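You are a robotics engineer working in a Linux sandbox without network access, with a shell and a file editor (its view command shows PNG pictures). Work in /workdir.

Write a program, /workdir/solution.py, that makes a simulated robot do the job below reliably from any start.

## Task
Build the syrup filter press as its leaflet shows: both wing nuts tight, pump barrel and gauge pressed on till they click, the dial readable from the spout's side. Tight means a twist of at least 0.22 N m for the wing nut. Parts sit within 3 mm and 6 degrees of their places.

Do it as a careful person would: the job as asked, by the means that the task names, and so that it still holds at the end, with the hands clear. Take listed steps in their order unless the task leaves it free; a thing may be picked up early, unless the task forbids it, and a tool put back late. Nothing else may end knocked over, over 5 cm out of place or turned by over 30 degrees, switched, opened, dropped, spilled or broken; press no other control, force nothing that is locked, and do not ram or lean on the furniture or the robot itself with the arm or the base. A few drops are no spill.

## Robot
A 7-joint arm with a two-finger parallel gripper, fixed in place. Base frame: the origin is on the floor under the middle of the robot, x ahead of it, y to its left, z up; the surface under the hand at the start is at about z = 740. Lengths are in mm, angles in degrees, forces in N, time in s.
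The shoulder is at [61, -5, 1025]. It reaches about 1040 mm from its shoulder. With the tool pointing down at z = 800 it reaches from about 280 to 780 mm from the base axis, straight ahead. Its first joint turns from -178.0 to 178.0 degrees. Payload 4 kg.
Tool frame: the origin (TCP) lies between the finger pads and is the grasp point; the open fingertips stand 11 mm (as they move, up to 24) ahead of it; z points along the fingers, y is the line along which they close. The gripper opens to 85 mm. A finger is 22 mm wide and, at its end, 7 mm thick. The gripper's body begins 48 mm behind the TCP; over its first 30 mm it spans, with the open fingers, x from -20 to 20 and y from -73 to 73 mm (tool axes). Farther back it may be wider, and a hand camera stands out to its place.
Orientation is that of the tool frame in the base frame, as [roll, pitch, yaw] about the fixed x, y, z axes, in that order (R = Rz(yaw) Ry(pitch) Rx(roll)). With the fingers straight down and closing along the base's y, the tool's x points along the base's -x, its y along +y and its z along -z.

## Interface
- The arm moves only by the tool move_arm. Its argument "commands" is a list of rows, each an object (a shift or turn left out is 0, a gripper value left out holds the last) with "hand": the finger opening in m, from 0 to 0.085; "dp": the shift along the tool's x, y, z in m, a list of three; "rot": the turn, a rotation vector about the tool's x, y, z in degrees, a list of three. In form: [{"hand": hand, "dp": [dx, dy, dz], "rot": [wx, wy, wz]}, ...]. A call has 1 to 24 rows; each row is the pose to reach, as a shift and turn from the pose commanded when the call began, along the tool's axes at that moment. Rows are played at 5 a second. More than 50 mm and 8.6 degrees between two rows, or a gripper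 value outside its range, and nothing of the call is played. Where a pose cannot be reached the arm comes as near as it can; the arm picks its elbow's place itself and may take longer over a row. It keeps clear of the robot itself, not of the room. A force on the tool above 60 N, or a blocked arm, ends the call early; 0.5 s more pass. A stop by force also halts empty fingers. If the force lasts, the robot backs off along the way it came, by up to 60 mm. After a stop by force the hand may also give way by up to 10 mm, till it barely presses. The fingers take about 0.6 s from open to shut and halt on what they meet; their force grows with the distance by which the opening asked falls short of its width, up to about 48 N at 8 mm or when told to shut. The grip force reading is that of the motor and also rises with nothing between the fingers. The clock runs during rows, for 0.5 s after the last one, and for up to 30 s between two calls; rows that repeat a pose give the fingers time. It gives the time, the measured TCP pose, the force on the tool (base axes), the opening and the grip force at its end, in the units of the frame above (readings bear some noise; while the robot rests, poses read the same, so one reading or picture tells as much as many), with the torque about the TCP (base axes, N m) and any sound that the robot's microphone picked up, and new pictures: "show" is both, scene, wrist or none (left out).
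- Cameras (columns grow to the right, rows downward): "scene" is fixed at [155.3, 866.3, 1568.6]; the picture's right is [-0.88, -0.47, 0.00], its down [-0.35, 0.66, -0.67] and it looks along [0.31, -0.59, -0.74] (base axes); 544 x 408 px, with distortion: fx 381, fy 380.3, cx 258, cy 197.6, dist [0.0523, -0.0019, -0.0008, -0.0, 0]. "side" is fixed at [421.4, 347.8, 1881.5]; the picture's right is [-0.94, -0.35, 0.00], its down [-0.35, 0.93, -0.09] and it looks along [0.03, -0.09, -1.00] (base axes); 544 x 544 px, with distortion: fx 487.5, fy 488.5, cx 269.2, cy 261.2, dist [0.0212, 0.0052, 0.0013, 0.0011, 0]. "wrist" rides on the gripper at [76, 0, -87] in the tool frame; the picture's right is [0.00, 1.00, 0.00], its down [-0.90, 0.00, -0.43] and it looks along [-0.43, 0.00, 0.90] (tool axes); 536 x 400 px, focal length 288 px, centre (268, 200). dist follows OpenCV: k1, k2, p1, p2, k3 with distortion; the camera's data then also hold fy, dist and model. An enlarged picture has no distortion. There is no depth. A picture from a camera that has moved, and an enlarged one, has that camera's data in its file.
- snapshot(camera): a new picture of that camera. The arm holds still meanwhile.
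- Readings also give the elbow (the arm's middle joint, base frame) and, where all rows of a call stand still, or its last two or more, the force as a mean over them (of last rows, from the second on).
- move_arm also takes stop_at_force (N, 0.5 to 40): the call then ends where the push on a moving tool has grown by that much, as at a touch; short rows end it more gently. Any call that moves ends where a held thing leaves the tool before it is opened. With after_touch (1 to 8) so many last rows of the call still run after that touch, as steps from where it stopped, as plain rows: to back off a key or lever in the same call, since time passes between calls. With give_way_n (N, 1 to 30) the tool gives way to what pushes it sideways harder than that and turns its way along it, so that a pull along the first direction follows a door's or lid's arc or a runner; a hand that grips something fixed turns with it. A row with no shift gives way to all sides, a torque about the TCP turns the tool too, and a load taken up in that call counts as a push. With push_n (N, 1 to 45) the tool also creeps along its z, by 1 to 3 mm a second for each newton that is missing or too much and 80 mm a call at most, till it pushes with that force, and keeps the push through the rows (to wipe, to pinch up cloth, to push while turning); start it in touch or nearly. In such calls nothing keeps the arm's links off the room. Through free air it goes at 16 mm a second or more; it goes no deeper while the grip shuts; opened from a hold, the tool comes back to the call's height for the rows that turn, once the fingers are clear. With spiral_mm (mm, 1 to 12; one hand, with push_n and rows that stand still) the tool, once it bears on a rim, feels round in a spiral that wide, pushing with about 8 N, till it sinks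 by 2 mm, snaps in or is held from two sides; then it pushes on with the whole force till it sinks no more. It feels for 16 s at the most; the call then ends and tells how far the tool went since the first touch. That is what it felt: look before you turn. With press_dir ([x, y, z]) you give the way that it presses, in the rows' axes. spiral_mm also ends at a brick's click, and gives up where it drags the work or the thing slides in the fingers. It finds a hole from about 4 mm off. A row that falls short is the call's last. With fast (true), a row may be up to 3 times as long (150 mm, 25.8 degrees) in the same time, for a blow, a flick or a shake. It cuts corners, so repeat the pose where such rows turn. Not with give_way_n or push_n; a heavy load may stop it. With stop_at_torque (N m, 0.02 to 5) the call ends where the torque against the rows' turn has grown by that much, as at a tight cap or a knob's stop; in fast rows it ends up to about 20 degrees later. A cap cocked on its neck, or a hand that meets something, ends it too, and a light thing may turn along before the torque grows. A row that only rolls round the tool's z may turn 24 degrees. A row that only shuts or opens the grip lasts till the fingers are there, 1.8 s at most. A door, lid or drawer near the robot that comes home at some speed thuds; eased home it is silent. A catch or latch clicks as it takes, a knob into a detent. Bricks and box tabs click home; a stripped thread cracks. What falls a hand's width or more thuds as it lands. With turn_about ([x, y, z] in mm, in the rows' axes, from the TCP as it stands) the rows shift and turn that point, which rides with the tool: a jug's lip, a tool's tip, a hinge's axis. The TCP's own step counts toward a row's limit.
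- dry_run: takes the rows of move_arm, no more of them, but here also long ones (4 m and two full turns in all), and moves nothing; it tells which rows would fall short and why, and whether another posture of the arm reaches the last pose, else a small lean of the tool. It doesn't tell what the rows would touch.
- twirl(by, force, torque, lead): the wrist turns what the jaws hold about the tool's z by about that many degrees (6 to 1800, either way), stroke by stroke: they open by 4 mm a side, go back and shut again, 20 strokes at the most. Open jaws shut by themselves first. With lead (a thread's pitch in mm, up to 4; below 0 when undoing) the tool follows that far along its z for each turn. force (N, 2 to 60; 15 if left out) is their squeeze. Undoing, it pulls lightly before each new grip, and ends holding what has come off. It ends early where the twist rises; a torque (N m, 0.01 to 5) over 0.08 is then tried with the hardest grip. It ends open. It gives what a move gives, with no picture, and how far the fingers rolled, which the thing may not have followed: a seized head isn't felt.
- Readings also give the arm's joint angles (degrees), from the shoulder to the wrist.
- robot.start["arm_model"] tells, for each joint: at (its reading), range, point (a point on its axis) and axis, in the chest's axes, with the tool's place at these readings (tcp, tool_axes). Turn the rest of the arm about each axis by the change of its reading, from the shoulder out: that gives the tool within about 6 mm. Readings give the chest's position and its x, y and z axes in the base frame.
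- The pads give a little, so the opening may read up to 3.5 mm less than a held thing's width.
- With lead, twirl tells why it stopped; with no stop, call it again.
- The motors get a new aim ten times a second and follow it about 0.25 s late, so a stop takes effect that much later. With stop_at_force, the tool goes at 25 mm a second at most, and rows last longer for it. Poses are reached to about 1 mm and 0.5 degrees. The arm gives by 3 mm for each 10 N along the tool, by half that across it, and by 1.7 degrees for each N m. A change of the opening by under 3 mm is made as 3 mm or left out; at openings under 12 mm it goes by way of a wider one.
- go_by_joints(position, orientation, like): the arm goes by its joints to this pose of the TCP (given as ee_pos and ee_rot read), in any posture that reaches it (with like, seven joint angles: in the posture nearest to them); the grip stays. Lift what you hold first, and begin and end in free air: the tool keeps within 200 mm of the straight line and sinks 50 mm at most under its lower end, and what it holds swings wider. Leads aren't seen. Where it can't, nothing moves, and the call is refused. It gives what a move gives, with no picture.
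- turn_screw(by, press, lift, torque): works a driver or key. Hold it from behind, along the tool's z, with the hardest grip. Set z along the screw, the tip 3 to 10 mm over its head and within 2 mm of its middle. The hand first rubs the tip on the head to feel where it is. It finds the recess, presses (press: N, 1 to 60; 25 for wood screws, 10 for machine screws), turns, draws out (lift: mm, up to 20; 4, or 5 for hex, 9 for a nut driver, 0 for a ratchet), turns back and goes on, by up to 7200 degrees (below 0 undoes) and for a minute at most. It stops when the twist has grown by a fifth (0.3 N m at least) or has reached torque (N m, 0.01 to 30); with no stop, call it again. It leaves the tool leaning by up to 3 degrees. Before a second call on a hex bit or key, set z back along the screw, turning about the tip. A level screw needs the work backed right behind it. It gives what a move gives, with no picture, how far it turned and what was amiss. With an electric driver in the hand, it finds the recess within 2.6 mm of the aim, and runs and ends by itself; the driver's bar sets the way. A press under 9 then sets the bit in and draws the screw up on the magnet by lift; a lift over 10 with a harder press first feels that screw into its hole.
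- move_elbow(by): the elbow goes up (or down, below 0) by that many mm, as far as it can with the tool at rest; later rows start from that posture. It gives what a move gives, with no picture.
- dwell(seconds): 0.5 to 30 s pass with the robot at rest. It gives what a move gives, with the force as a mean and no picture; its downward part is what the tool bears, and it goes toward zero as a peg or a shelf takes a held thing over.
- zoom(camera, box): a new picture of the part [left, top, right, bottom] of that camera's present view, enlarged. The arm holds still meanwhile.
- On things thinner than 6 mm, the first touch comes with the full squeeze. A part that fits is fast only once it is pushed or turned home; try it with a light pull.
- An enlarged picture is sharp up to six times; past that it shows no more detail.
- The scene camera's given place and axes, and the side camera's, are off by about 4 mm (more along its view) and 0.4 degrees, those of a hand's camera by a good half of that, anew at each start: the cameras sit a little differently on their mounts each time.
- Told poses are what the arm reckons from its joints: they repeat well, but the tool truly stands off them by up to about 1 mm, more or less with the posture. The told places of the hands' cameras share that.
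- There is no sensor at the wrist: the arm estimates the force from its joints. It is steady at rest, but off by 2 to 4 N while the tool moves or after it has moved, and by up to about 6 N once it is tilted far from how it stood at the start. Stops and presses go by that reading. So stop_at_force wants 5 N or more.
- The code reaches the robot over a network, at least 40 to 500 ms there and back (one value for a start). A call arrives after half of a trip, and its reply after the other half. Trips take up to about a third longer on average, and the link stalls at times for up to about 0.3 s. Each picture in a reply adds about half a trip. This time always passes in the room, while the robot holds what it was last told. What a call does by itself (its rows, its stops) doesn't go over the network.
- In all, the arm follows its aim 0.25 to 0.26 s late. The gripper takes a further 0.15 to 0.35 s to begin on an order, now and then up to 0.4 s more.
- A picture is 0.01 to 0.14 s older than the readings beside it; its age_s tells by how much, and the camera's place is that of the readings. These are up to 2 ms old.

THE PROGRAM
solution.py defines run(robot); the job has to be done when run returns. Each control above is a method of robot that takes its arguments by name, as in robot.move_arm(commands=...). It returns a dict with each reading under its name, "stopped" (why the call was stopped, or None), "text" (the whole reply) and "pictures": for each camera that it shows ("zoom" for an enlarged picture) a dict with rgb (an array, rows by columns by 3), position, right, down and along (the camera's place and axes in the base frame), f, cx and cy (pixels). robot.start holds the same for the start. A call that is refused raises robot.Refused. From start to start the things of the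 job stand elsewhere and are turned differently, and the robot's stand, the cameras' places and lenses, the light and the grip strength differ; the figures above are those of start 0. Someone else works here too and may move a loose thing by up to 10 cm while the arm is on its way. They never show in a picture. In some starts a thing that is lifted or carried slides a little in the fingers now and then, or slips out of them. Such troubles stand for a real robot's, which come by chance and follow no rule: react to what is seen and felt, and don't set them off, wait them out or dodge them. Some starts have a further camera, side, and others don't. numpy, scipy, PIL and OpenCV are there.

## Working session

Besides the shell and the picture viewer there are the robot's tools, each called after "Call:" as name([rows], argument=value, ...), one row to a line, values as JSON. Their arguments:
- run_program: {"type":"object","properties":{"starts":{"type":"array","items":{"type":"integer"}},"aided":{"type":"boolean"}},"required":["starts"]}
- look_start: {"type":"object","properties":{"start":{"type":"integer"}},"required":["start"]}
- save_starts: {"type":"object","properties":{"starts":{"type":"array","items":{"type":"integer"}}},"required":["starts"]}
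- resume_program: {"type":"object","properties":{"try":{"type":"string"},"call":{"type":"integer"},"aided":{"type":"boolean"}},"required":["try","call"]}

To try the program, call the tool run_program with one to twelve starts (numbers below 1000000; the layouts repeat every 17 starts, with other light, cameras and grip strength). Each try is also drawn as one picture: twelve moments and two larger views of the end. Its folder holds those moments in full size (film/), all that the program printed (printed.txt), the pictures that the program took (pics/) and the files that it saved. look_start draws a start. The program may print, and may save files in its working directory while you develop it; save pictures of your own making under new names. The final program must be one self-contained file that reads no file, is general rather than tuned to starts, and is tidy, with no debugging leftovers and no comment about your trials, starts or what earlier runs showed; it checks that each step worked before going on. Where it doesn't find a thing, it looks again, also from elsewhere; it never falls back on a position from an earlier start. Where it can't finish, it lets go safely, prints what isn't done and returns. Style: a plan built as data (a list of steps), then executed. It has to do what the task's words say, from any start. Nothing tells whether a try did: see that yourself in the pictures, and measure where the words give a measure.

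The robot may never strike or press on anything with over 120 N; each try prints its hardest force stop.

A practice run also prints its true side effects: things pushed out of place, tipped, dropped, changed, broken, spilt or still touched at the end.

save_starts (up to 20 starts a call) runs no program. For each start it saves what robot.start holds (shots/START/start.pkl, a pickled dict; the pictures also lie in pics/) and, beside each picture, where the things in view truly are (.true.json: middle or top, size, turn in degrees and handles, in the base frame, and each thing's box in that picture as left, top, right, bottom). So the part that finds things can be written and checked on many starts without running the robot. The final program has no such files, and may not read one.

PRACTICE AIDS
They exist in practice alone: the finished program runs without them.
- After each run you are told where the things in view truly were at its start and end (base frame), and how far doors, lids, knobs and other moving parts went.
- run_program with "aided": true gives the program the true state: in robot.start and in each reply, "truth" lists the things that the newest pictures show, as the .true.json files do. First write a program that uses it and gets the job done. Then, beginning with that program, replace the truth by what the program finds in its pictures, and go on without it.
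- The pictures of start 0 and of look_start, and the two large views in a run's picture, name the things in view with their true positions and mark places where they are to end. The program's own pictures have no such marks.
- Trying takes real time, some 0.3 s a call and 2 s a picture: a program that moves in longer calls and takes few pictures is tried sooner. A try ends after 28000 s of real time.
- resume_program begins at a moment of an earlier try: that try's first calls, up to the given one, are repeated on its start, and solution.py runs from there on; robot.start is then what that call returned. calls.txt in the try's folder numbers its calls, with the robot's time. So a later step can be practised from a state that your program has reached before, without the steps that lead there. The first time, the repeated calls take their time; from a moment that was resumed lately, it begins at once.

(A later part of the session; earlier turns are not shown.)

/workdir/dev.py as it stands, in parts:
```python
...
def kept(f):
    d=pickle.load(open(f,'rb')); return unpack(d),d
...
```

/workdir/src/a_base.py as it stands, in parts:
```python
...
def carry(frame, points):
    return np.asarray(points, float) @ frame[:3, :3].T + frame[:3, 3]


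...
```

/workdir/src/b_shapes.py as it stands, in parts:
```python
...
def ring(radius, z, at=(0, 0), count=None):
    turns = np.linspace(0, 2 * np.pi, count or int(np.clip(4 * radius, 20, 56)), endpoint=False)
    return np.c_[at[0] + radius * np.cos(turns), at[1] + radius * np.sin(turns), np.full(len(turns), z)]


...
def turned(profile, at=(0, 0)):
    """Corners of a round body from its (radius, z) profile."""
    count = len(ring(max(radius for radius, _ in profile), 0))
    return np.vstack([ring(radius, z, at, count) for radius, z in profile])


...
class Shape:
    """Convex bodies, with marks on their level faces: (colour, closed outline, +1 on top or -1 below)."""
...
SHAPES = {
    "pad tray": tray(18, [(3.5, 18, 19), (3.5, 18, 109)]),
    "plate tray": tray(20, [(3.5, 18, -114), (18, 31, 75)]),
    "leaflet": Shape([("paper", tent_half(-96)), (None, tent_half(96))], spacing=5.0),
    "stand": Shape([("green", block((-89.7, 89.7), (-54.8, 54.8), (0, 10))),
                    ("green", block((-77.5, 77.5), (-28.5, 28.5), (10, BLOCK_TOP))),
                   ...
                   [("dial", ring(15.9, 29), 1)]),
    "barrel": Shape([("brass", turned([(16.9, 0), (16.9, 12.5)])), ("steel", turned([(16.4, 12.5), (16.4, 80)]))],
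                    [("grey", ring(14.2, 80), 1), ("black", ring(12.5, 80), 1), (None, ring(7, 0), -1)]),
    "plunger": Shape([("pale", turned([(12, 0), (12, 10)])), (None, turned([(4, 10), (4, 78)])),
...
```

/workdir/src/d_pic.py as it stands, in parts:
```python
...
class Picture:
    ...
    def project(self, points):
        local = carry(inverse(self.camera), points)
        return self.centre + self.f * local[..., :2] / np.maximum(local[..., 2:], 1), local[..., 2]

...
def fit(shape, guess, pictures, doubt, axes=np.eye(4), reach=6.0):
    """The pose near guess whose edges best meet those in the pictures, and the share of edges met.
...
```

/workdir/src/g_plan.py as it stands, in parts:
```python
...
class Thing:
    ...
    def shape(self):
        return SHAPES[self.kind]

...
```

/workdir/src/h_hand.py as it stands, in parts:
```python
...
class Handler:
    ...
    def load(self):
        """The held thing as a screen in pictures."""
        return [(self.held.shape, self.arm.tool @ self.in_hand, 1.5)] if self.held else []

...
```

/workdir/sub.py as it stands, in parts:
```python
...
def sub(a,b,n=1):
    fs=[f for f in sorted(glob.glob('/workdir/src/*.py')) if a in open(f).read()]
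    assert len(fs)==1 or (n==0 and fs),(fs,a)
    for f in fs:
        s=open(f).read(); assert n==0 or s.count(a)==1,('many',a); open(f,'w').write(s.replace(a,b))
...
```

```bash
cd /workdir && cat src/h_hand.py
```

```text
# ---------------------------------------------------------------- handling parts

# The bearings from which the table is surveyed, first and later on, and the two views taken from each.
SURVEYS = [(-48, -24, 0, 24, 48, 72, 94), (-60, -36, -12, 12, 36, 60, 84)]
SURVEY_VIEWS = [(120, 0, 416, 221), (135, 185, 401, 383.5)]


def above(tool, height):
    """The tool pose drawn back from a grip, upward and square to the closing line."""
    return pose(height * unit(UP - tool[:3, 1] * tool[2, 1])) @ tool


class Handler:
    """Looks at, takes, carries and sets down the things on the table."""

    def __init__(self, robot):
        self.arm, self.scene = Arm(robot), Scene()
        self.held = self.pinch = self.in_hand = self.origin = None

    # moving

    def go(self, *poses, **options):
        stopped = self.arm.move(*poses, **options)
        if stopped:
            raise Trouble(f"the arm was stopped: {stopped}")

    def body(self):
        """Points all over the hand and its load, in the tool frame."""
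        width = round(max(self.arm.width, self.arm.opening))
        load = [carry(self.in_hand, self.held.shape.skin(8))] if self.held else []
        return np.vstack([hand(width).skin(12), fingers(width).skin(8), *load])

    def raised(self, tool, level):
        """The pose lifted till the hand is above the level, drawn in where it would be out of reach; and its joints."""
        tool = shift(z=max(0, level - carry(tool, self.body())[:, 2].min())) @ tool
        inward = unit((self.arm.chain.foot - tool[:3, 3]) * [1, 1, 0])
        options = np.array([pose(step * inward) @ tool for step in (0, 20, 40, 70, 110)])
        joints, cost = strain(self.arm.chain, options)
        best = np.argmin(cost + np.arange(len(options)))
        return (options[best], joints[best]) if np.isfinite(cost[best]) else (None, None)

    def travel(self, goal):
        """Takes the hand and its load to the goal, over everything in between."""
        arm, relief, body = self.arm, self.scene.relief(), self.body()
        distance, turn = apart(arm.tool, goal)
        shares = np.linspace(0, 1, 25)
        straight = np.array([between(arm.tool, goal, share) for share in shares])
        joints, margin = arm.chain.solve(straight)
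        smooth = margin[1:].min() > 2 and np.abs(np.diff([arm.joints, *joints], axis=0)).max() < 60
        clearance = np.minimum(3 + 0.4 * distance * np.minimum(shares, 1 - shares), 20)
        if distance < 400 and turn < 35 and smooth and np.all(relief.gap(straight, body, coarse=True) > clearance):
            return self.go(goal)
        for level in TABLE + np.array([150, 190, 230, 280, 330]):
            (lifted, first), (_, last) = self.raised(arm.tool, level), self.raised(goal, level)
            if first is None:
                lifted, first = arm.tool, arm.joints
            if last is not None and relief.gap(arm.chain.forward(np.linspace(first, last, 60))[0], body, True).min() > 10:
                self.go(lifted, rest=0)
                arm.swing(last)
                return self.go(goal)
        raise Trouble("there is no free way for the arm")

    def easiest(self, tools, costs, sides):
        """Of the tool poses, the one that is easiest to reach when shifted by these sides; returns it so shifted."""
        arm, relief, body = self.arm, self.scene.relief(), self.body()
        for side in sides:
            shifted = np.array(tools) @ shift(y=side)
            costs = costs + strain(arm.chain, shifted, arm.joints)[1] / len(sides)
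            costs[relief.gap(shifted, body, coarse=True) < 8] = np.inf
        if np.isinf(costs.min()):
            raise Trouble("the arm cannot get there")
        return sorted((tools[costs.argmin()] @ shift(y=side) for side in sides), key=lambda tool: apart(tool, arm.tool)[0])

    # looking

    def load(self):
        """The held thing as a screen in pictures."""
        return [(self.held.shape, self.arm.tool @ self.in_hand, 1.5)] if self.held else []

    def snap(self, thing, margin=6.0):
        corners = thing.corners
        return self.arm.snap(corners + margin * unit(corners - thing.middle), self.load())

    def survey(self, bearings):
        """Sweeps the table from high up and takes stock."""
        arm, pictures = self.arm, []
        if heading(arm.tool[:3, 3]) > np.mean(bearings):
            bearings = bearings[::-1]
        for bearing in bearings:
            self.travel(pose(arm.chain.foot) @ spin(z=bearing) @ downward((560, 0, TABLE + 430), 0, 20))
            pictures += [arm.zoom(box, self.load()) for box in SURVEY_VIEWS]
        if arm.hue is None:
            arm.hue = table_hue(pictures)
            for picture in pictures:
                picture.balance(arm.hue)
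        self.scene.take_stock(pictures, (0.45, 0.3, 0.1))
        keep_all(pictures, self.scene)

    def inspect(self, thing, elsewhere):
        """Looks for the thing at its last place from two points close by; returns a picture if it is there.

        With a load in the hand, the two points lie far enough apart to see past that.
        """
        scene, arm = self.scene, self.arm
        distance = 100 + thing.shape.radius / 2 + (80 if thing.state == MISSING or self.held else 0)
        spread = 190 if self.held else 40
        yaws, leans, extras = np.reshape(np.meshgrid(np.arange(0, 360, 30), (0, 20, -20), (0, 60)), (3, -1))
        views = [downward(thing.middle, yaw, lean) @ shift(z=-distance - extra) for yaw, lean, extra in zip(yaws, leans, extras)]
        alike = np.array([apart(view, arm.tool)[1] < 80 for view in views])
        if not self.held:
            arm.opening = 85
        wides, close_ups = [], []
        for view in self.easiest(views, slant_cost(leans) + extras / 20 + 4 * elsewhere * alike, (-spread, spread)):
            self.travel(view)
            wides.append(arm.zoom([0, 0, *arm.view.size], self.load()))
            if not close_ups or thing.state == MISSING:
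                scene.take_stock(wides, (0.4, 0.25), reach=250)
            close_ups.append(self.snap(thing, 12))
        found = scene.search(thing, close_ups, 0.25, reach=40 + thing.shape.radius)
        keep(close_ups[0], thing.shape, thing.frame)
        keep(close_ups[1], thing.shape, thing.frame)
        if not found:
            thing.state = MISSING
        elif length(thing.middle - carry(views[0], (0, 0, distance))) < 50 or not thing.is_part:
            scene.measure_around(thing, wides)
            return close_ups[-1]
        return None

    def locate(self, thing):
        """Finds the thing, wherever it is by now; returns a picture of it from close by."""
        for bearings in (*SURVEYS[::-1], None):
            for count in range(3 if thing.frame is not None else 0):
                picture = self.inspect(thing, count > 0 and thing.state == MISSING)
                if picture:
                    return picture
            if bearings:
                self.survey(bearings)
        raise Trouble(f"the {thing.kind} was not found")

    def measure_held(self):
        """Measures how the held thing sits in the fingers, in which it may have slid."""
        thing, tool = self.held, self.arm.tool
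        thing.frame = tool @ self.in_hand
        pictures = [self.arm.snap(thing.corners + 10 * unit(thing.corners - thing.middle))]
        self.scene.screen(pictures, thing)
        pivot = shift(z=fingertip(self.pinch.width) - 6)
        slid = [tool @ pivot @ spin(y=turn) @ inverse(pivot) @ self.in_hand for turn in (0, -12, 12, -25, 25)]
        frame, _ = refit(thing, slid, pictures, [4, 2, 4, 2, 6, 2], tool, reach=10)
        frame, merit = refit(thing, [frame], pictures, [2, 1, 2, 1, 3, 1], tool)
        log("held", thing.kind, merit, (inverse(tool) @ frame - self.in_hand)[:3, 3], turn_of(inverse(tool) @ frame @ inverse(self.in_hand)))
        keep(pictures[0], thing.shape, frame)
        if merit > 0.2:
            thing.frame, self.in_hand = frame, inverse(tool) @ frame
        return merit > 0.2

    # taking and setting down

    def attitudes(self, thing):
        """Sets of attitudes in which to set the thing down, the most useful first, and whether each needs a firm grip.

        A nut that is let go at a slight tilt tips onto its foot.
        """
        if thing.tilt < 30:
            return [([UPRIGHT], False)]
        upright = [spin(x=-22), spin(x=22)] if thing.kind == "nut" else [UPRIGHT]
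        flat = [([LYING, LYING @ ABOUT], True)] if thing.tilt > 105 else []
        return [(upright, True), *flat, ([pose(turn=thing.frame[:3, :3])], False)]

    def plan_grip(self, thing, seats, absent=()):
        """A grip in which the thing can go to one of its seats, or else to a place where it is easier to take."""
        relief = self.scene.relief(thing, *absent)
        sunk = -relief.gap(thing.frame, thing.shape.corners)[0]
        if 0 < sunk < 3:  # it cannot lie deeper than what bears it
            thing.frame = shift(z=sunk) @ thing.frame
        grip = choose_grip(self.arm, relief, thing, seats, seating=True) if thing.tilt < 30 else None
        for attitudes, firm in self.attitudes(thing):
            grip = grip or choose_grip(self.arm, relief, thing, self.scene.resting(thing, attitudes), firm=firm)
        return grip

    def choose_goal(self, goals, seating=False):
        """The best of these poses for the held thing, or None."""
        end, _ = cheapest_end(self.arm.chain, self.scene.relief(), self.pinch, goals @ inverse(self.in_hand),
                              self.arm.joints, 0.0, seating)
        return None if end is None else goals[end]

    def take(self, thing, picture, seats=()):
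        """Grips and lifts the thing that the picture shows; returns False if there is no room for that."""
        arm, pictures = self.arm, [picture]
        for height, doubt in ((95, [3, 3, 3, 3, 3, 4]), (LIFT, [2, 2, 0.7, 1, 1, 3])):
            grip = self.plan_grip(thing, seats)
            if grip is None:
                return False
            pinch, hold = grip
            log("grip", thing.kind, pinch.width, pinch.firm, "slant", angle((thing.frame @ hold)[:3, 2], -UP), hold[:3, 3])
            arm.opening = pinch.width + pinch.stroke
            self.travel(above(thing.frame @ hold, height))
            pictures.append(self.snap(thing))
            self.scene.measure(thing, pictures, doubt)
            pictures.clear()
        tool = thing.frame @ hold
        self.go(above(tool, 18))
        stopped = arm.move(above(tool, 7), stride=4, stop_at_force=10) or arm.move(tool, stride=3, stop_at_force=8)
        log("at grip", why(stopped), (inverse(tool) @ arm.tool)[:3, 3], arm.force)
        if apart(arm.tool, tool)[0] > 3:
            raise Trouble(f"the fingers met something on their way to the {thing.kind}")
        arm.grip(pinch.width - 9)
        log("gripped", arm.width, arm.reading["finger_force"], arm.force)
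        if abs(arm.width - pinch.width + 1) > 4:
            arm.grip(pinch.width + pinch.stroke)
            raise Trouble(f"the fingers missed the {thing.kind}")
        self.held, self.pinch, self.origin = thing, pinch, thing.frame
        self.in_hand, thing.state = inverse(arm.tool) @ thing.frame, HELD
        self.go(above(arm.tool, LIFT), stride=12)
        self.measure_held()
        return True

    def make_room(self, thing):
        """Takes up a loose part that keeps the fingers from the thing."""
        others = [other for other in self.scene.neighbours(thing, 80) if other.is_part]
        for absent in (*([other] for other in others), others):
            if self.plan_grip(thing, (), absent):
                for other in absent:
                    if self.plan_grip(other, ()) and self.take(other, self.locate(other)):
                        return
        raise Trouble(f"there is no room to take the {thing.kind}")

    def bring(self, frame, **options):
        """Moves the held thing straight to this pose; returns why the arm stopped early, if it did."""
        stopped = self.arm.move(frame @ inverse(self.in_hand), **options)
        self.held.frame = self.arm.tool @ self.in_hand
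        if self.arm.width < self.arm.opening + 3:
            raise Trouble(f"the {self.held.kind} slipped out of the fingers")
        return stopped

    def let_go(self, state=LOOSE):
        self.held.frame, self.held.state = self.arm.tool @ self.in_hand, state
        self.held = None
        self.arm.grip(self.pinch.width + self.pinch.stroke)

    def set_down(self):
        """Puts the held thing at a free spot, upright if that can be done, or else back where it came from."""
        thing = self.held
        goals = (self.choose_goal(self.scene.resting(thing, attitudes))
                 for attitudes, firm in self.attitudes(thing) if self.pinch.firm or not firm)
        goal = next((goal for goal in goals if goal is not None), self.origin)
        self.travel(shift(z=LIFT) @ goal @ inverse(self.in_hand))
        self.measure_held()
        if not self.bring(shift(z=10) @ goal, stride=8, stop_at_force=10):
            stopped = self.bring(shift(z=-5) @ goal, stride=2, stop_at_force=5)
            log("down", why(stopped), (self.arm.tool @ self.in_hand - goal)[:3, 3], self.arm.force, "slant", angle(self.arm.tool[:3, 2], -UP))
        self.let_go()
        self.go(above(self.arm.tool, 12), above(self.arm.tool, 60), stride=12)

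    def recover(self):
        """After a mishap: takes note of a lost load, and draws the hand up into free air."""
        arm = self.arm
        arm.call("dwell", seconds=1.5)
        if self.held and arm.width < arm.opening + 3:
            self.let_go(MISSING)
        elif not self.held and arm.opening < arm.width - 1:
            arm.grip(arm.width + 10)
        rise = np.clip(TABLE + 170 - carry(arm.tool, self.body())[:, 2].min(), 20, 170)
        if arm.move(shift(z=rise) @ arm.tool, stride=5, stop_at_force=20) and self.held:
            self.let_go(MISSING)
            arm.move(shift(z=rise) @ arm.tool, stride=5, stop_at_force=20)
```

```bash
cd /workdir && cat src/i_build.py; cat x_dev.py
```

```text
# ---------------------------------------------------------------- building

@dataclass(eq=False)
class Step:
    """A part, what it goes on, its place in that thing's frame, and what is done to it once it is on."""
    name: str
    part: str
    base: str
    place: tuple
    finish: tuple = ()


PLAN = [
    Step("first pad", "pad", "stand", (0, 0, 50)),
    Step("first frame", "frame", "stand", (0, 0, 55)),
    Step("second pad", "pad", "stand", (0, 0, 67)),
    Step("waffle plate", "waffle", "stand", (0, 0, 72)),
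    Step("third pad", "pad", "stand", (0, 0, 84)),
    Step("second frame", "frame", "stand", (0, 0, 89)),
    Step("fourth pad", "pad", "stand", (0, 0, 101)),
    Step("head plate", "head", "stand", (0, 0, 106)),
    Step("first wing nut", "nut", "stand", (ROD_X, 0, 121), ("screw_down",)),
    Step("second wing nut", "nut", "stand", (-ROD_X, 0, 121), ("screw_down", "tighten_nuts")),
    Step("gauge", "gauge", "head", (GAUGE_X, 0, 15), ("press_home",)),
    Step("pump barrel", "barrel", "head", (PUMP_X, 0, 15), ("press_home",)),
    Step("plunger", "plunger", "barrel", (0, 0, 12)),
]

# How each kind of part may be turned in its place, and how far above that place it may rest before it is finished.
YAWS = {"pad": (0, 180), "frame": (0, 180), "waffle": (0, 180), "head": (0,), "gauge": (0,)}
REST = {"nut": 7.0, "gauge": 2.5, "barrel": 2.5}
# The height of the guide that a base offers: the rods, the nipples, the barrel's mouth.
GUIDE_TOP = {"stand": ROD_TOP, "head": 27.3, "barrel": 80.0}
PRESS_OPENING = {"gauge": 14.0, "barrel": 23.0}
KEY_TWIST = 0.42  # N m; well above the 0.22 that make a wing nut tight, as the reading is coarse
TRIES = 6
STAND_DOUBT = [3, 3, 1, 0.2, 0.2, 2]


class Builder(Handler):
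    """Carries out the steps of the plan."""

    def __init__(self, robot):
        super().__init__(robot)
        self.parts, self.clicks_before = {}, 0

    def prepare(self):
        arm = self.arm
        arm.grip(85)
        self.go(shift(z=max(0, TABLE + 400 - arm.tool[2, 3])) @ arm.tool)
        if not arm.calibrate():
            self.go(arm.tool @ spin(z=30))
            arm.calibrate()
        log("mount", arm.mount[:3, 3], turn_of(arm.mount))
        self.survey(SURVEYS[0])

    def perform(self, step):
        """Does the step, from whatever state an earlier try at it has left."""
        if self.scene.stand.state == MISSING:
            self.locate(self.scene.stand)
        if step not in self.parts:
            spare = [thing for thing in self.scene.things if thing.kind == step.part and thing not in self.parts.values()]
            self.parts[step] = max(spare, key=self.urgency)
        for begun, thing in self.parts.items():
            if thing.state != BUILT:
                self.put(begun)
        for action in step.finish:
            getattr(self, action)(step)

    def urgency(self, thing):
        """Of like parts, one that leans on something goes first; a missing one goes last."""
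        if thing.state == MISSING:
            return -np.inf
        return (thing.tilt if thing.kind in PLATES else -thing.tilt) - length(thing.middle - self.scene.stand.middle) / 200

    def base_of(self, step):
        return next(thing for thing in self.scene.things if thing.kind == step.base)

    def seats(self, step):
        """The poses in which the step's part may end."""
        place = carry(self.base_of(step).frame, step.place)
        yaw = heading(self.scene.stand.frame[:3, 0])
        return np.array([pose(place) @ spin(z=yaw + turn) for turn in YAWS.get(step.part, range(0, 360, 15))])

    def nearest_seat(self, step, frame):
        return min(self.seats(step), key=lambda seat: apart(seat, frame)[1])

    def sits(self, step, rest=0.0):
        """Whether the step's part was last seen in its place, or at most by rest above it."""
        thing = self.parts[step]
        seat = self.nearest_seat(step, thing.frame)
        x, y, z = (thing.frame - seat)[:3, 3]
        turn = apart(seat, thing.frame)[1] if step.part in YAWS else thing.tilt
        log("sits", step.name, np.array([x, y, z]), turn, thing.tilt)
        return np.hypot(x, y) < 4 and -4 < z < rest + 4 and turn < (4.5 if step.part in YAWS else 8)

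    # putting a part on

    def put(self, step):
        """Brings the part to its place, by way of the table if it has to be stood up first."""
        thing = self.parts[step]
        for _ in range(8):
            if not self.held:
                picture = self.locate(thing)
                if thing.kind == "gauge":
                    thing.frame = dial_up(thing.frame, picture)
                if self.sits(step, REST.get(step.part, 0)):
                    thing.frame = self.nearest_seat(step, thing.frame) if step.part in PLATES else levelled(thing.frame)
                    thing.state = BUILT
                    return
                if not self.take(thing, picture, self.seats(step)):
                    self.make_room(thing)
            ready = self.held is thing and self.pinch.firm
            seat = self.choose_goal(self.seats(step), seating=True) if ready else None
            if seat is None:
                self.set_down()
            else:
                self.put_on(step, seat)
        raise Trouble(f"the {step.name} does not stay in its place")

    def either_side(self, tool, offsets):
        """The tool pose shifted each way by the first of the offsets that is within reach; the nearer side first."""
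        sides = []
        for way in (-1, 1):
            options = np.array([tool @ shift(y=way * offset) for offset in offsets])
            sides += list(options[np.isfinite(strain(self.arm.chain, options)[1])][:1])
        return sorted(sides or [tool], key=lambda side: apart(side, self.arm.tool)[0])

    def put_on(self, step, seat):
        """Lines the held part up with its guide, slides it down and lets go."""
        scene, base, entry = self.scene, self.base_of(step), GUIDE_TOP[step.base] - step.place[2]
        hover = shift(z=entry + 24) @ seat @ inverse(self.in_hand)
        pictures, close_ups = [], []
        for side in self.either_side(hover, (135, 110, 85) if step.part in PLATES else (70, 40)):
            self.travel(side)
            pictures.append(self.snap(scene.stand))
            close_ups += [self.snap(base)] if base is not scene.stand else []
        scene.measure(scene.stand, pictures, STAND_DOUBT)
        if close_ups:
            scene.measure(base, close_ups, [1, 1, 1, 0.3, 0.3, 1])
        seat, self.clicks_before = self.nearest_seat(step, seat), self.arm.clicks
        self.travel(shift(z=entry + 20) @ seat @ inverse(self.in_hand))
        if not self.measure_held():
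            self.set_down()
            return
        for height in (12, 6, 3):
            self.bring(shift(z=entry + height) @ seat, stride=5, stop_at_force=10)
        log("over", (self.held.frame - seat)[:3, 3] - [0, 0, entry], turn_of(self.held.frame @ inverse(seat)), self.arm.force)
        self.slide_down(seat, 10 if step.part in PLATES else REST.get(step.part, 0) + 2)
        self.let_go()
        self.go(above(self.arm.tool, 12), above(self.arm.tool, 70), stride=12)

    def slide_down(self, seat, slack):
        """Lowers the held part till it is within slack of the seat; where it catches, the hand feels its way."""
        arm, seat = self.arm, seat.copy()
        for _ in range(4):
            stopped = self.bring(shift(z=-3) @ seat, stride=4, stop_at_force=12)
            log("slide", why(stopped), (self.held.frame - seat)[:3, 3], arm.force)
            if (self.held.frame - seat)[2, 3] < slack:
                return
            reply = arm.push(12, spiral_mm=3, press_dir=list(-arm.tool[2, :3]))
            log("spiral", str(reply["stopped"])[18:50], (arm.tool @ self.in_hand - seat)[:3, 3], arm.force)
            seat[:2, 3] = (arm.tool @ self.in_hand)[:2, 3]
        raise Trouble(f"the {self.held.kind} does not slide down")

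    # finishing

    def look_again(self, step):
        """Draws the hand up and measures the stand and the step's part."""
        scene, thing = self.scene, self.parts[step]
        self.go(above(self.arm.tool, 15), stride=8)
        self.go(shift(z=thing.corners[:, 2].max() + 75 - self.arm.tool[2, 3]) @ self.arm.tool)
        scene.measure(scene.stand, [self.snap(scene.stand)], STAND_DOUBT)
        turns = range(0, 180, 15) if step.part == "nut" else (0,)
        scene.measure(thing, [self.snap(thing, 12)], [0.7, 0.7, 3, 1, 1, 8], turns)

    def straddle(self, step, turn, opening, tips):
        """Lowers the open fingers round the nut, their line at turn to its wings, till the tips are that high on it."""
        arm, nut = self.arm, self.parts[step]
        place = [*self.seats(step)[0, :2, 3], nut.frame[2, 3] + tips + fingertip(opening)]
        tools = np.array([downward(place, heading(nut.frame[:3, 1]) + turn + half) for half in (0, 180)])
        joints, cost = strain(arm.chain, tools)
        tool = tools[np.argmin(cost + np.abs(joints[:, 6] - 80) / 50)]  # the last joint needs room to turn
        arm.opening = opening
        self.travel(above(tool, 45))
        self.go(above(tool, 25))
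        stopped = arm.move(tool, stride=3, stop_at_force=8)
        log("straddle", why(stopped), (arm.tool - tool)[:3, 3], arm.joints[6])
        if apart(arm.tool, tool)[0] > 2.5:
            raise Trouble("the fingers did not get round the wing nut")

    def screw_down(self, step):
        """Spins the nut down its rod till it bears on the head plate."""
        for _ in range(8):
            self.straddle(step, 0, 48, 10)
            stopped = self.arm.call("twirl", by=1800, force=25, torque=0.3, lead=1.25)["stopped"]
            log("twirl", stopped, self.arm.reading.get("fingers rolled"), self.arm.joints[6], self.arm.width)
            self.arm.grip(max(self.arm.width, 48))
            self.look_again(step)
            if self.sits(step) and stopped:
                return
        raise Trouble(f"the {step.name} does not screw down")

    def tighten_nuts(self, _):
        for step in self.parts:
            if step.part == "nut" and not any(self.tighten(step) for _ in range(6)):
                raise Trouble(f"the {step.name} does not get tight")

    def tighten(self, step):
        """Turns the nut by one stroke with the fingers as a key against its wings; returns whether it is tight."""
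        arm = self.arm
        self.straddle(step, 90, 21, 6)
        start, twists = arm.tool, [0.0]
        for turn in range(28, 120, 3):
            arm.move(start @ spin(z=turn))
            twists.append(arm.reading["wrist_torque"][2])
            if min(twists[-2:]) > KEY_TWIST:
                break
        log("key", turn, np.array(twists) * 10)
        arm.grip(32)
        self.look_again(step)
        return min(twists[-2:]) > KEY_TWIST and self.sits(step)

    def press_home(self, step):
        """Presses on the part's top with the fingertips, harder and harder, till it clicks."""
        arm, thing = self.arm, self.parts[step]
        arm.opening = PRESS_OPENING[step.part]
        top = [*self.seats(step)[0, :2, 3], thing.corners[:, 2].max() + fingertip(arm.opening)]
        yaw = heading(self.scene.stand.frame[:3, 0])
        tool = shift(z=-15) @ self.easiest([shift(z=15) @ downward(top, yaw + half) for half in (0, 180)], 0.0, (0,))[0]
        self.travel(shift(z=25) @ tool)
        self.go(shift(z=8) @ tool)
        stopped = arm.move(shift(z=-5) @ tool, stride=2, stop_at_force=6)
        log("touch", why(stopped), (arm.tool - tool)[:3, 3], arm.force)
        for force in (*range(10, 50, 5), None, None):
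            if arm.clicks > self.clicks_before or apart(arm.tool, tool)[0] > 8:
                break
            arm.push(force) if force else arm.rows([shift(z=1.5)] * 4)
            log("push", force, (arm.tool - tool)[:3, 3], arm.force, arm.width)
        for _ in range(2):  # the first move does little more than take the push off
            arm.move(shift(z=20) @ tool, stride=8)
        log("up", (arm.tool - tool)[:3, 3], arm.force, arm.width)
        arm.grip(60)
        self.look_again(step)
        if not (arm.clicks > self.clicks_before and self.sits(step)):
            raise Trouble(f"the {step.name} did not click home")

    def leave(self):
        """Puts down whatever is still held and takes the hand well away from everything."""
        self.recover()
        if self.held:
            self.set_down()
        self.travel(self.raised(self.arm.tool, TABLE + 320)[0])


def attempt(builder, action, *arguments):
    """Tries the action till it works; returns what went wrong last if it never does."""
    problem = None
    for _ in range(TRIES):
        try:
            if problem:
                builder.recover()
            action(*arguments)
            return None
        except (Trouble, builder.arm.robot.Refused) as trouble:
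            problem = trouble
            log("TROUBLE", trouble)
    return problem


def run(robot):
    builder = Builder(robot)
    dev_start(builder)
    problem, left = attempt(builder, builder.prepare), list(PLAN)
    while left and not problem:
        log("=====", left[0].name)
        problem = attempt(builder, builder.perform, left[0])
        if not problem:
            left.pop(0)
            checkpoint(builder, len(PLAN) - len(left))
    attempt(builder, builder.leave)
    if problem:
        print(f"Stopped, as {problem}. Not done: {', '.join(step.name for step in left)}.")
    else:
        print("The filter press is built.")
import pickle as _pk, time as _tm
_B=[None]
def log(*a):
    def f(x):
        if isinstance(x,np.ndarray): return '['+' '.join('%.1f'%v for v in x.ravel())+']'
        if isinstance(x,(float,np.floating)): return '%.2f'%x
        return str(x)
    open('log.txt','a').write('%5.0f '%(_B[0].arm.reading['clock'] if _B[0] else 0)+' '.join(map(f,a))+'\n')
_N=[0]
def _name(s): return next((k for k,v in SHAPES.items() if v is s),'')
def _pack(picture):
    return dict(png=cv2.imencode('.jpg',picture.rgb,[1,96,cv2.IMWRITE_JPEG_SAMPLING_FACTOR,cv2.IMWRITE_JPEG_SAMPLING_FACTOR_444])[1],f=picture.f,centre=picture.centre,camera=picture.camera,tool=picture.hand[0][1] if picture.hand else np.eye(4),width=_B[0].arm.width,hue=_B[0].arm.hue,
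       screens=[(_name(s),F,m) for s,F,m in picture.screens if _name(s)])
def keep(picture,shape,frame):
    _N[0]+=1
    _pk.dump(dict(_pack(picture),kind=_name(shape),frame=frame,clock=_B[0].arm.reading['clock']),open('k%03d.pkl'%_N[0],'wb'))
    with open('log.txt','rb+') as f: f.seek(-1,2); f.write(b' k%d\n'%_N[0])
def keep_all(pictures,scene):
    _N[0]+=1
    _pk.dump(dict(pics=[_pack(p) for p in pictures],things=[(t.kind,t.frame,t.state) for t in scene.things]),open('s%03d.pkl'%_N[0],'wb')); log('stock s%d'%_N[0],[t.kind for t in scene.things if t.state==MISSING])
_CALLS=[0]
_call=Arm.call
def _counted(self,control,**a):
    r=_call(self,control,**a); _CALLS[0]+=1
    if r.get('heard'): log('   HEARD',r.get('heard'))
    s=r.get('stopped')
    if s and why(s)!='TOUCH' and control!='twirl' and 'spiral_mm' not in a: log('   STOP',control,s[:150])
    return r
Arm.call=_counted
def why(s): return 'TOUCH' if s and 'as much as was asked' in s else s
def dev_start(b): _B[0]=b
def checkpoint(h,name):
    a=h.arm; th=h.scene.things
    st=dict(things=[(t.kind,t.frame,t.state) for t in th],mount=a.mount,hue=a.hue,opening=a.opening,reading={k:v for k,v in a.reading.items() if k not in('pictures','truth','text','arm_model')},
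        view=dict(shape=a.view.rgb.shape,f=a.view.f,cx=a.view.centre[0]+.5,cy=a.view.centre[1]+.5),chain=a.chain.__dict__,held=th.index(h.held) if h.held else None,in_hand=h.in_hand,pinch=h.pinch.__dict__ if h.pinch else None,calls=_CALLS[0],
        parts={PLAN.index(s):th.index(t) for s,t in h.parts.items()},extra={k:v for k,v in h.__dict__.items() if k not in('arm','scene','held','pinch','in_hand','parts')})
    _pk.dump(st,open('cp_%s.pkl'%name,'wb')); log('CHECKPOINT',name,'call',_CALLS[0],'cpu %.0f'%_tm.process_time())
def restore(robot,blob):
    import zlib,base64
    st=_pk.loads(zlib.decompress(base64.b64decode(blob)))
    _init=Arm.__init__; Arm.__init__=lambda s,r:None; h=Builder(robot); Arm.__init__=_init; a=h.arm; _B[0]=h
    a.robot=robot; a.reading=dict(st['reading']); a.reading.update(robot.start); a.chain=Chain.__new__(Chain); a.chain.__dict__=st['chain']; a.opening=st['opening']; a.mount=st['mount']; a.hue=st['hue']; a.aim=a.tool; a.clicks=0
    a.view=Picture(dict(st['view'],rgb=np.zeros(st['view']['shape'],'u1')),np.eye(4))
    th=h.scene.things
    for t,(k,F,s) in zip(th,st['things']): t.frame,t.state=F,s
    h.held=None if st['held'] is None else th[st['held']]; h.in_hand=st['in_hand']; h.pinch=Pinch(**st['pinch']) if st['pinch'] else None; _CALLS[0]=st['calls']
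    h.parts={PLAN[i]:th[j] for i,j in st['parts'].items()}
    return h
```

```bash
cd /workdir && cat sub.py && python3 - <<'E'
from sub import *
sub('''Shape([("brass", turned([(16.9, 0), (16.9, 12.5)])), ("steel", turned([(16.4, 12.5), (16.4, 80)]))],
                    [("grey", ring(14.2, 80), 1), ("black", ring(12.5, 80), 1), (None, ring(7, 0), -1)]),''',
'''Shape([("brass", turned([(17.1, 0), (17.1, 13)])), ("steel", turned([(16.8, 13), (16.8, 80)]))],
                    [("grey", ring(16.8, 80), 1), ("black", ring(12.4, 80), 1), (None, ring(7, 0), -1)]),''')
E
export OMP_NUM_THREADS=1; cat t_k.py; python3 t_k.py 017_start23 157+158; python3 t_k.py 017_start30 138+139; cat t_find.py; cat lg.sh; cat kv.py; cat blob.py
```

```text
import glob
def sub(a,b,n=1):
    fs=[f for f in sorted(glob.glob('/workdir/src/*.py')) if a in open(f).read()]
    assert len(fs)==1 or (n==0 and fs),(fs,a)
    for f in fs:
        s=open(f).read(); assert n==0 or s.count(a)==1,('many',a); open(f,'w').write(s.replace(a,b))
def cut(a,z,b):
    """replace from a up to (not including) z"""
    fs=[f for f in sorted(glob.glob('/workdir/src/*.py')) if a in open(f).read()]; assert len(fs)==1,(fs,a)
    s=open(fs[0]).read(); assert s.count(a)==1,('many',a); i=s.index(a); j=s.index(z,i+1) if z else len(s); open(fs[0],'w').write(s[:i]+b+s[j:])
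# full search on kept pictures: t_k.py run n [n..]   (joint with a+b)
from dev import *
load('a_base','b_shapes','c_kin','d_pic','e_find','g_plan')
run=sorted(glob.glob('runs/*'+sys.argv[1]))[-1]; ims=[]
for n in sys.argv[2:]:
    K=[kept('%s/k%03d.pkl'%(run,int(i))) for i in n.split('+')]; d=K[-1][1]; P=[k[0] for k in K]; k=d['kind']; mid=carry(d['frame'],SHAPES[k].middle)
    S=Search(k,SHAPES[k],P); t0=time.time(); R=[(S.sharpened(F),F) for F in S.guesses(lambda p:length((p-mid)[:2])<80)+[d['frame']]]
    print(n,k,'%.1fs'%(time.time()-t0))
    for (m,F),G0 in R: print('   %.2f'%m,F[:3,3],'%.1f'%angle(F[:3,2],UP),' from',G0[:3,3],'%.0f'%angle(G0[:3,2],UP))
    ims+=[overlay(p,[(SHAPES[k],max(R,key=lambda r:r[0][0])[0][1],(255,0,0))]) for p in P]
sheet(ims,cols=3,size=(420,313))
157+158 barrel 1.3s
   0.56 [ 580.37 -263.24  744.42] 0.1  from [ 581.33 -262.99  748.  ] 0
   0.56 [ 580.34 -263.26  744.4 ] 0.2  from [ 581.39 -263.41  748.  ] 0
   0.57 [ 580.34 -263.24  744.41] 0.1  from [ 580.96 -263.47  744.22] 1
138+139 barrel 3.8s
   0.41 [ 659.38 -138.47  738.34] 0.3  from [ 658.28 -134.26  748.  ] 0
   0.41 [ 659.45 -138.48  738.34] 0.2  from [ 658.05 -134.72  748.  ] 0
   0.41 [ 659.44 -138.47  738.35] 0.2  from [ 658.18 -134.64  748.  ] 0
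   0.41 [ 659.4  -138.52  738.32] 0.3  from [ 658.11 -134.74  748.  ] 0
   0.41 [ 659.43 -138.5   738.34] 0.2  from [ 657.36 -135.44  748.  ] 0
   0.41 [ 659.43 -138.47  738.35] 0.2  from [ 658.16 -135.07  748.  ] 0
   0.41 [ 659.41 -138.48  738.35] 0.2  from [ 658.53 -134.84  748.  ] 0
   0.41 [ 659.43 -138.47  738.36] 0.2  from [ 657.69 -136.26  748.  ] 0
   0.41 [ 659.39 -138.48  738.33] 0.3  from [ 659.46 -138.26  738.46] 0
from dev import *
load('a_base','b_shapes','c_kin','d_pic','e_find','g_plan')
D=datasets(); cal=pickle.load(open('cal.pkl','rb'))
NM=dict(NAMES); NM.update({'press plate tray':'plate tray','filter pad tray':'pad tray'})
MER={}
def log(*a):
    if a[0]=='search' and len(a)>3: MER[tuple(a[3].round(2))]=a[2]
def keep(*a): pass
def mk(p,st):
    q=told(p,cal.get(st,np.eye(4))); q.hand=[(fingers(85),p['tool'],1.0),(hand(85,True),p['tool'],2.0)]; q.screens=list(q.hand); return q
def survey(st):
    d=data(D[st]); pics=[mk(p,st) for p in d['pics'] if p['tag']=='survey']
    hue=table_hue(pics)
    for p in pics: p.balance(hue)
    return d,pics,hue
if __name__=='__main__':
  for st in map(int,sys.argv[1:]):
    d,pics,hue=survey(st); out='%d %s'%(st,hue); T0=time.time()
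    sc=Scene(); sc.take_stock(pics,(.45,.3,.1))
    for t in sc.things:
        k=t.kind
        if t.state==MISSING: out+='\n  %s NONE'%k; continue
        F=t.frame; m=MER[tuple(F[:3,3].round(2))]
        tr=[u for u in d['truth'] if NM[u['name']]==k]
        if not tr: continue
        u=min(tr,key=lambda u:length(u['centre']-t.middle))
        e=t.middle-u['centre']; ye=wrap(heading(F[:3,0])-u['yaw']); ye=ye if k in('stand','head','pad tray','plate tray','leaflet','barrel') and u['tilt']+(k!='barrel')*90>60 else 0 if k in('gauge','plunger','barrel') else wrap(2*ye)/2
        bad=length(e[:2])>6 or abs(e[2])>6 or abs(ye)>6 or abs(t.tilt-u['tilt'])>6 or m<.25
        if bad or len(sys.argv)==2: out+='\n  %-10s m%.2f d%s yaw %.0f tilt %.0f/%d'%(k,m,(t.middle-u['centre']).round(1),wrap(heading(F[:3,0])-u['yaw']),t.tilt,u['tilt'])
    if len(sys.argv)==2: draw_all(pics[0::2]+pics[1::2],sc.all())
    print(out,'total %.0f'%(time.time()-T0))
#!/bin/bash
# lg.sh RUN : short digest of each start's log
for d in runs/$1_*; do echo "## $d $(tail -1 $d/log.txt | cut -c1-6)s $(head -c 150 $d/printed.txt | tr '\n' ' ')"; awk '/=====/{s=$3" "$4} /TROUBLE|HEARD|spiral/{print substr($0,1,130) " @" s}' $d/log.txt | head -${2:-12}; done
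from dev import *
load('a_base','b_shapes','c_kin','d_pic','e_find','g_plan')
# kv.py run n n n ... [p] [cN] [sN] ; a survey: kv.py run S12
a=sys.argv[1:]; run=sorted(glob.glob('runs/*'+a[0]))[-1]
cols=[int(x[1:]) for x in a if x[0]=='c' and x[1:].isdigit()]; s=[int(x[1:]) for x in a[1:] if x[0]=='s' and x[1:].isdigit()]
if a[1][0]=='S':
    d=pickle.load(open('%s/s%03d.pkl'%(run,int(a[1][1:])),'rb')); pics=[unpack(p) for p in d['pics']]
    draw_all(pics[0::2]+pics[1::2],[Thing(*t) for t in d['things'] if t[2] in('loose','built')])
else: show(['%s/k%03d.pkl'%(run,int(x)) for x in a[1:] if x.isdigit()],cols=cols[0] if cols else 3,size=(s[0],s[0]*400//536) if s else None,pads='p' in a,raw='r' in a)
import sys,zlib,base64,pickle
b=open(sys.argv[1],'rb').read(); print('BLOB=%r'%base64.b64encode(zlib.compress(b)).decode()); print('resume at call',pickle.loads(b)['calls'],file=sys.stderr)
```

```bash
cd /workdir && python3 - <<'E'
import json,glob
for st in (6,0,3):
    f=sorted(glob.glob(f'shots/{st}/pics/*scene*.true.json'))[0]
    d=json.load(open(f))
    L=d if isinstance(d,list) else d.get('things',d)
    for t in L:
        if any(w in t['name'] for w in ('barrel','plunger','gauge')): print(st,t)
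E
export OMP_NUM_THREADS=1; python3 kv.py 017_start23 157 158 160 ; cp v/m.png v/m1.png; python3 kv.py 017_start30 138 139 141
```

```text
6 {'name': 'pump plunger', 'centre': [647.0, -143.0, 792.0], 'size': [30.0, 30.0, 104.0], 'yaw': -167.0, 'tilt': 0, 'foot_top_z': [740.0, 844.0], 'box': [367, 197, 382, 238]}
6 {'name': 'pump barrel', 'centre': [580.0, -263.0, 786.0], 'size': [34.0, 33.0, 80.0], 'yaw': 163.0, 'tilt': 0, 'foot_top_z': [746.0, 826.0], 'box': [378, 238, 399, 274]}
6 {'name': 'pressure gauge', 'centre': [560.0, -78.0, 760.0], 'size': [36.0, 36.0, 29.0], 'yaw': -142.0, 'tilt': 0, 'foot_top_z': [746.0, 775.0], 'box': [319, 218, 334, 233]}
0 {'name': 'pump plunger', 'centre': [616.0, -47.0, 792.0], 'size': [30.0, 30.0, 104.0], 'yaw': 84.0, 'tilt': 0, 'foot_top_z': [740.0, 844.0], 'box': [260, 112, 269, 141]}
0 {'name': 'pump barrel', 'centre': [517.0, -88.0, 762.0], 'size': [34.0, 33.0, 80.0], 'yaw': -88.0, 'tilt': 90, 'foot_top_z': [745.0, 780.0], 'box': [283, 127, 309, 144]}
0 {'name': 'pressure gauge', 'centre': [504.0, 63.0, 760.0], 'size': [36.0, 36.0, 29.0], 'yaw': -83.0, 'tilt': 0, 'foot_top_z': [746.0, 775.0], 'box': [274, 157, 286, 170]}
3 {'name': 'pump plunger', 'centre': [672.0, 279.0, 799.0], 'size': [30.0, 30.0, 104.0], 'yaw': 122.0, 'tilt': 0, 'foot_top_z': [747.0, 851.0], 'box': [394, 219, 419, 263]}
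3 {'name': 'pump barrel', 'centre': [714.0, 337.0, 756.0], 'size': [34.0, 33.0, 80.0], 'yaw': -51.0, 'tilt': 90, 'foot_top_z': [740.0, 773.0], 'box': [399, 227, 440, 254]}
3 {'name': 'pressure gauge', 'centre': [559.0, 374.0, 760.0], 'size': [36.0, 36.0, 29.0], 'yaw': -73.0, 'tilt': 0, 'foot_top_z': [746.0, 775.0], 'box': [337, 210, 355, 227]}
```

View /workdir/v/m1.png

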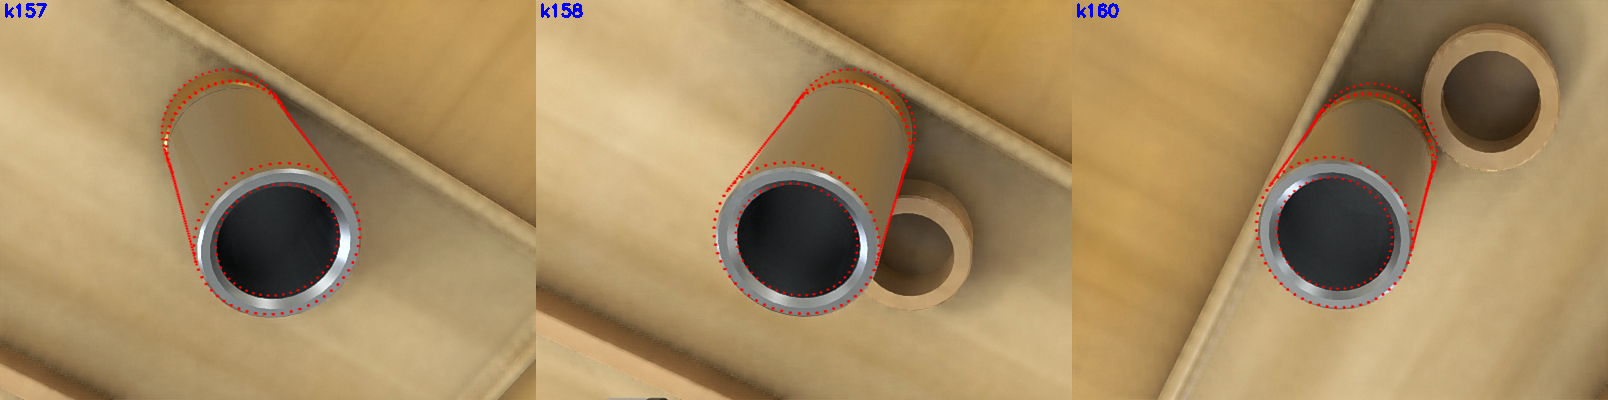

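```bash
cd /workdir && export OMP_NUM_THREADS=1; cat dev.py | head -70; python3 - <<'E'
from dev import *
load('a_base','b_shapes','c_kin','d_pic','e_find','g_plan')
ims=[]
for r,n in (('017_start23',157),('017_start27',225),('017_start27',231),('017_start30',135)):
    p,d=kept('runs/%s/k%03d.pkl'%(r,n))
    F=fit(SHAPES['barrel'],d['frame'],[p],[1,1,1,1,1,1])[0]
    px=p.project(carry(F,SHAPES['barrel'].corners))[0]; lo=np.maximum(0,px.min(0)-10).astype(int); hi=(px.max(0)+10).astype(int)
    c=p.rgb[lo[1]:hi[1],lo[0]:hi[0]]; s=520/max(c.shape[:2]); c=cv2.resize(c,None,fx=s,fy=s,interpolation=cv2.INTER_CUBIC)
    o=np.zeros((520,520,3),'u1'); o[:c.shape[0],:c.shape[1]]=c[:520,:520]; ims.append(o)
cv2.imwrite('v/m.png',np.vstack([np.hstack(ims[:2]),np.hstack(ims[2:])])[...,::-1])
E
```

```text
import glob,pickle,sys,time
import numpy as np, cv2
np.set_printoptions(precision=2,suppress=True,linewidth=170)
def load(*names):
    g=sys.modules['__main__'].__dict__
    for n in names: exec(compile(open(f'/workdir/src/{n}.py').read(),n,'exec'),g)
def datasets():
    out={}
    for f in sorted(glob.glob('/workdir/runs/00[67]_*/data.pkl')):
        out[int(f.split('start')[1].split('/')[0])]=f
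    return dict(sorted(out.items()))
def data(f):
    d=pickle.load(open(f,'rb'))
    for p in d['pics']: p['rgb']=cv2.imdecode(p['png'],1)
    return d
def sheet(ims,out='/workdir/v/m.png',cols=4,size=None):
    if size: ims=[cv2.resize(i,size,interpolation=cv2.INTER_AREA) for i in ims]
    h=max(i.shape[0] for i in ims); w=max(i.shape[1] for i in ims)
    ims=[cv2.copyMakeBorder(i if i.ndim==3 else cv2.merge([i]*3),0,h-i.shape[0],0,w-i.shape[1],0) for i in ims]
    while len(ims)%cols: ims.append(ims[0]*0)
    cv2.imwrite(out,np.vstack([np.hstack(ims[i:i+cols]) for i in range(0,len(ims),cols)])[...,::-1])
def rect(p,O,X,Y,w,h,s):
    u,v=np.meshgrid((np.arange(int(w*s))/s-w/2),(h/2-np.arange(int(h*s))/s))
    P=np.array(O)+u[...,None]*np.array(X)+v[...,None]*np.array(Y)
    q=(P-p['position'])@np.array([p['right'],p['down'],p['along']]).T
    im=cv2.remap(p['rgb'],(p['cx']-.5+p['f']*q[...,0]/q[...,2]).astype('f4'),(p['cy']-.5+p['f']*q[...,1]/q[...,2]).astype('f4'),cv2.INTER_CUBIC)
    for x in np.arange(-(w//10)*5,w/2,5):
        for y in np.arange(-(h//10)*5,h/2,5):
            cv2.circle(im,(int((x+w/2)*s),int((h/2-y)*s)),2 if x%10==0 and y%10==0 else 1,(0,0,255) if x and y else (255,0,0),-1)
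    return im
NAMES={'filter press stand':'stand','filter pad':'pad','open frame':'frame','waffle plate':'waffle','head plate':'head','wing nut':'nut','pressure gauge':'gauge','pump barrel':'barrel','pump plunger':'plunger','filter press leaflet':'leaflet','press plate tray':'tray','filter pad tray':'tray'}
def G(): return sys.modules['__main__']
def truepose(t):
    g=G(); k=NAMES[t['name']]
    R=g.spin(z=t['yaw'])@g.spin(x=90 if t['tilt']>60 else 0)
    return g.pose(t['centre'])@R@g.pose(-g.SHAPES[k].middle)
def overlay(pic,items,crop=None,scale=1):
    g=G(); im=cv2.resize(pic.rgb,None,fx=scale,fy=scale,interpolation=cv2.INTER_CUBIC); allp=[]
    for shape,frame,col in items:
        pts,_,_=shape.outline(g.carry(g.inverse(frame),pic.camera[:3,3])); pts=g.carry(frame,pts); pts=pts[pic.shows(pts)]
        px=(pic.project(pts)[0]+.5)*scale-.5; allp.append(px)
        for u,v in px: cv2.circle(im,(int(round(u*8)),int(round(v*8))),5,col,-1,cv2.LINE_AA,3)
    if crop:
        px=np.vstack(allp)
        if len(px):
            a=np.maximum(px.min(0)-crop,0).astype(int); b=(px.max(0)+crop).astype(int); im=im[a[1]:b[1],a[0]:b[0]]
    return im
def unpack(d):
    g=G(); w=round(d['width'])
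    p=g.Picture(dict(rgb=cv2.imdecode(d['png'],1),f=d['f'],cx=d['centre'][0]+.5,cy=d['centre'][1]+.5),d['camera'],[(g.fingers(w),d['tool'],1.0),(g.hand(w,True),d['tool'],2.0)])
    p.screens=p.hand+[(g.SHAPES[k],F,m) for k,F,m in d['screens']]; p.balance(d["hue"][-2:])
    return p
def kept(f):
    d=pickle.load(open(f,'rb')); return unpack(d),d
def show(files,cols=3,size=None,pads=False,raw=False):
    g=G(); ims=[]
    for f in files:
        p,d=kept(f); im=overlay(p,[(g.SHAPES[d['kind']],d['frame'],(255,0,0))] if d['kind'] and not raw else [])
        if pads: p.screens=[]; p.rgb=im; im=overlay(p,[(g.finger_pads(d['width']),d['tool'],(0,255,0))])
        cv2.putText(im,f[-8:-4],(4,16),0,.55,(0,0,255),2); ims.append(im)
    sheet(ims,cols=cols,size=size)
def told(p,C=np.eye(4)):
    g=G(); return g.Picture(p,g.pose(p['position'],g.Rotation.from_matrix(np.transpose([p['right'],p['down'],p['along']])).as_matrix())@C)
def draw_all(pics,things,cols=5,size=(400,298),out='/workdir/v/m.png'):
    g=G(); ims=[]
    for p in pics:
        sc=p.screens; p.screens=[]; im=overlay(p,[(t.shape,t.frame,(255,0,255) if 'tray' in t.kind else (0,0,255) if t.kind=='leaflet' else (255,0,0)) for t in things]); p.screens=sc
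        for t in things:
            px,z=p.project(t.middle)
            if z>0 and np.abs(px).max()<1000: cv2.putText(im,t.kind,(int(px[0])-20,int(px[1])),0,.6,(0,255,255),2)
```

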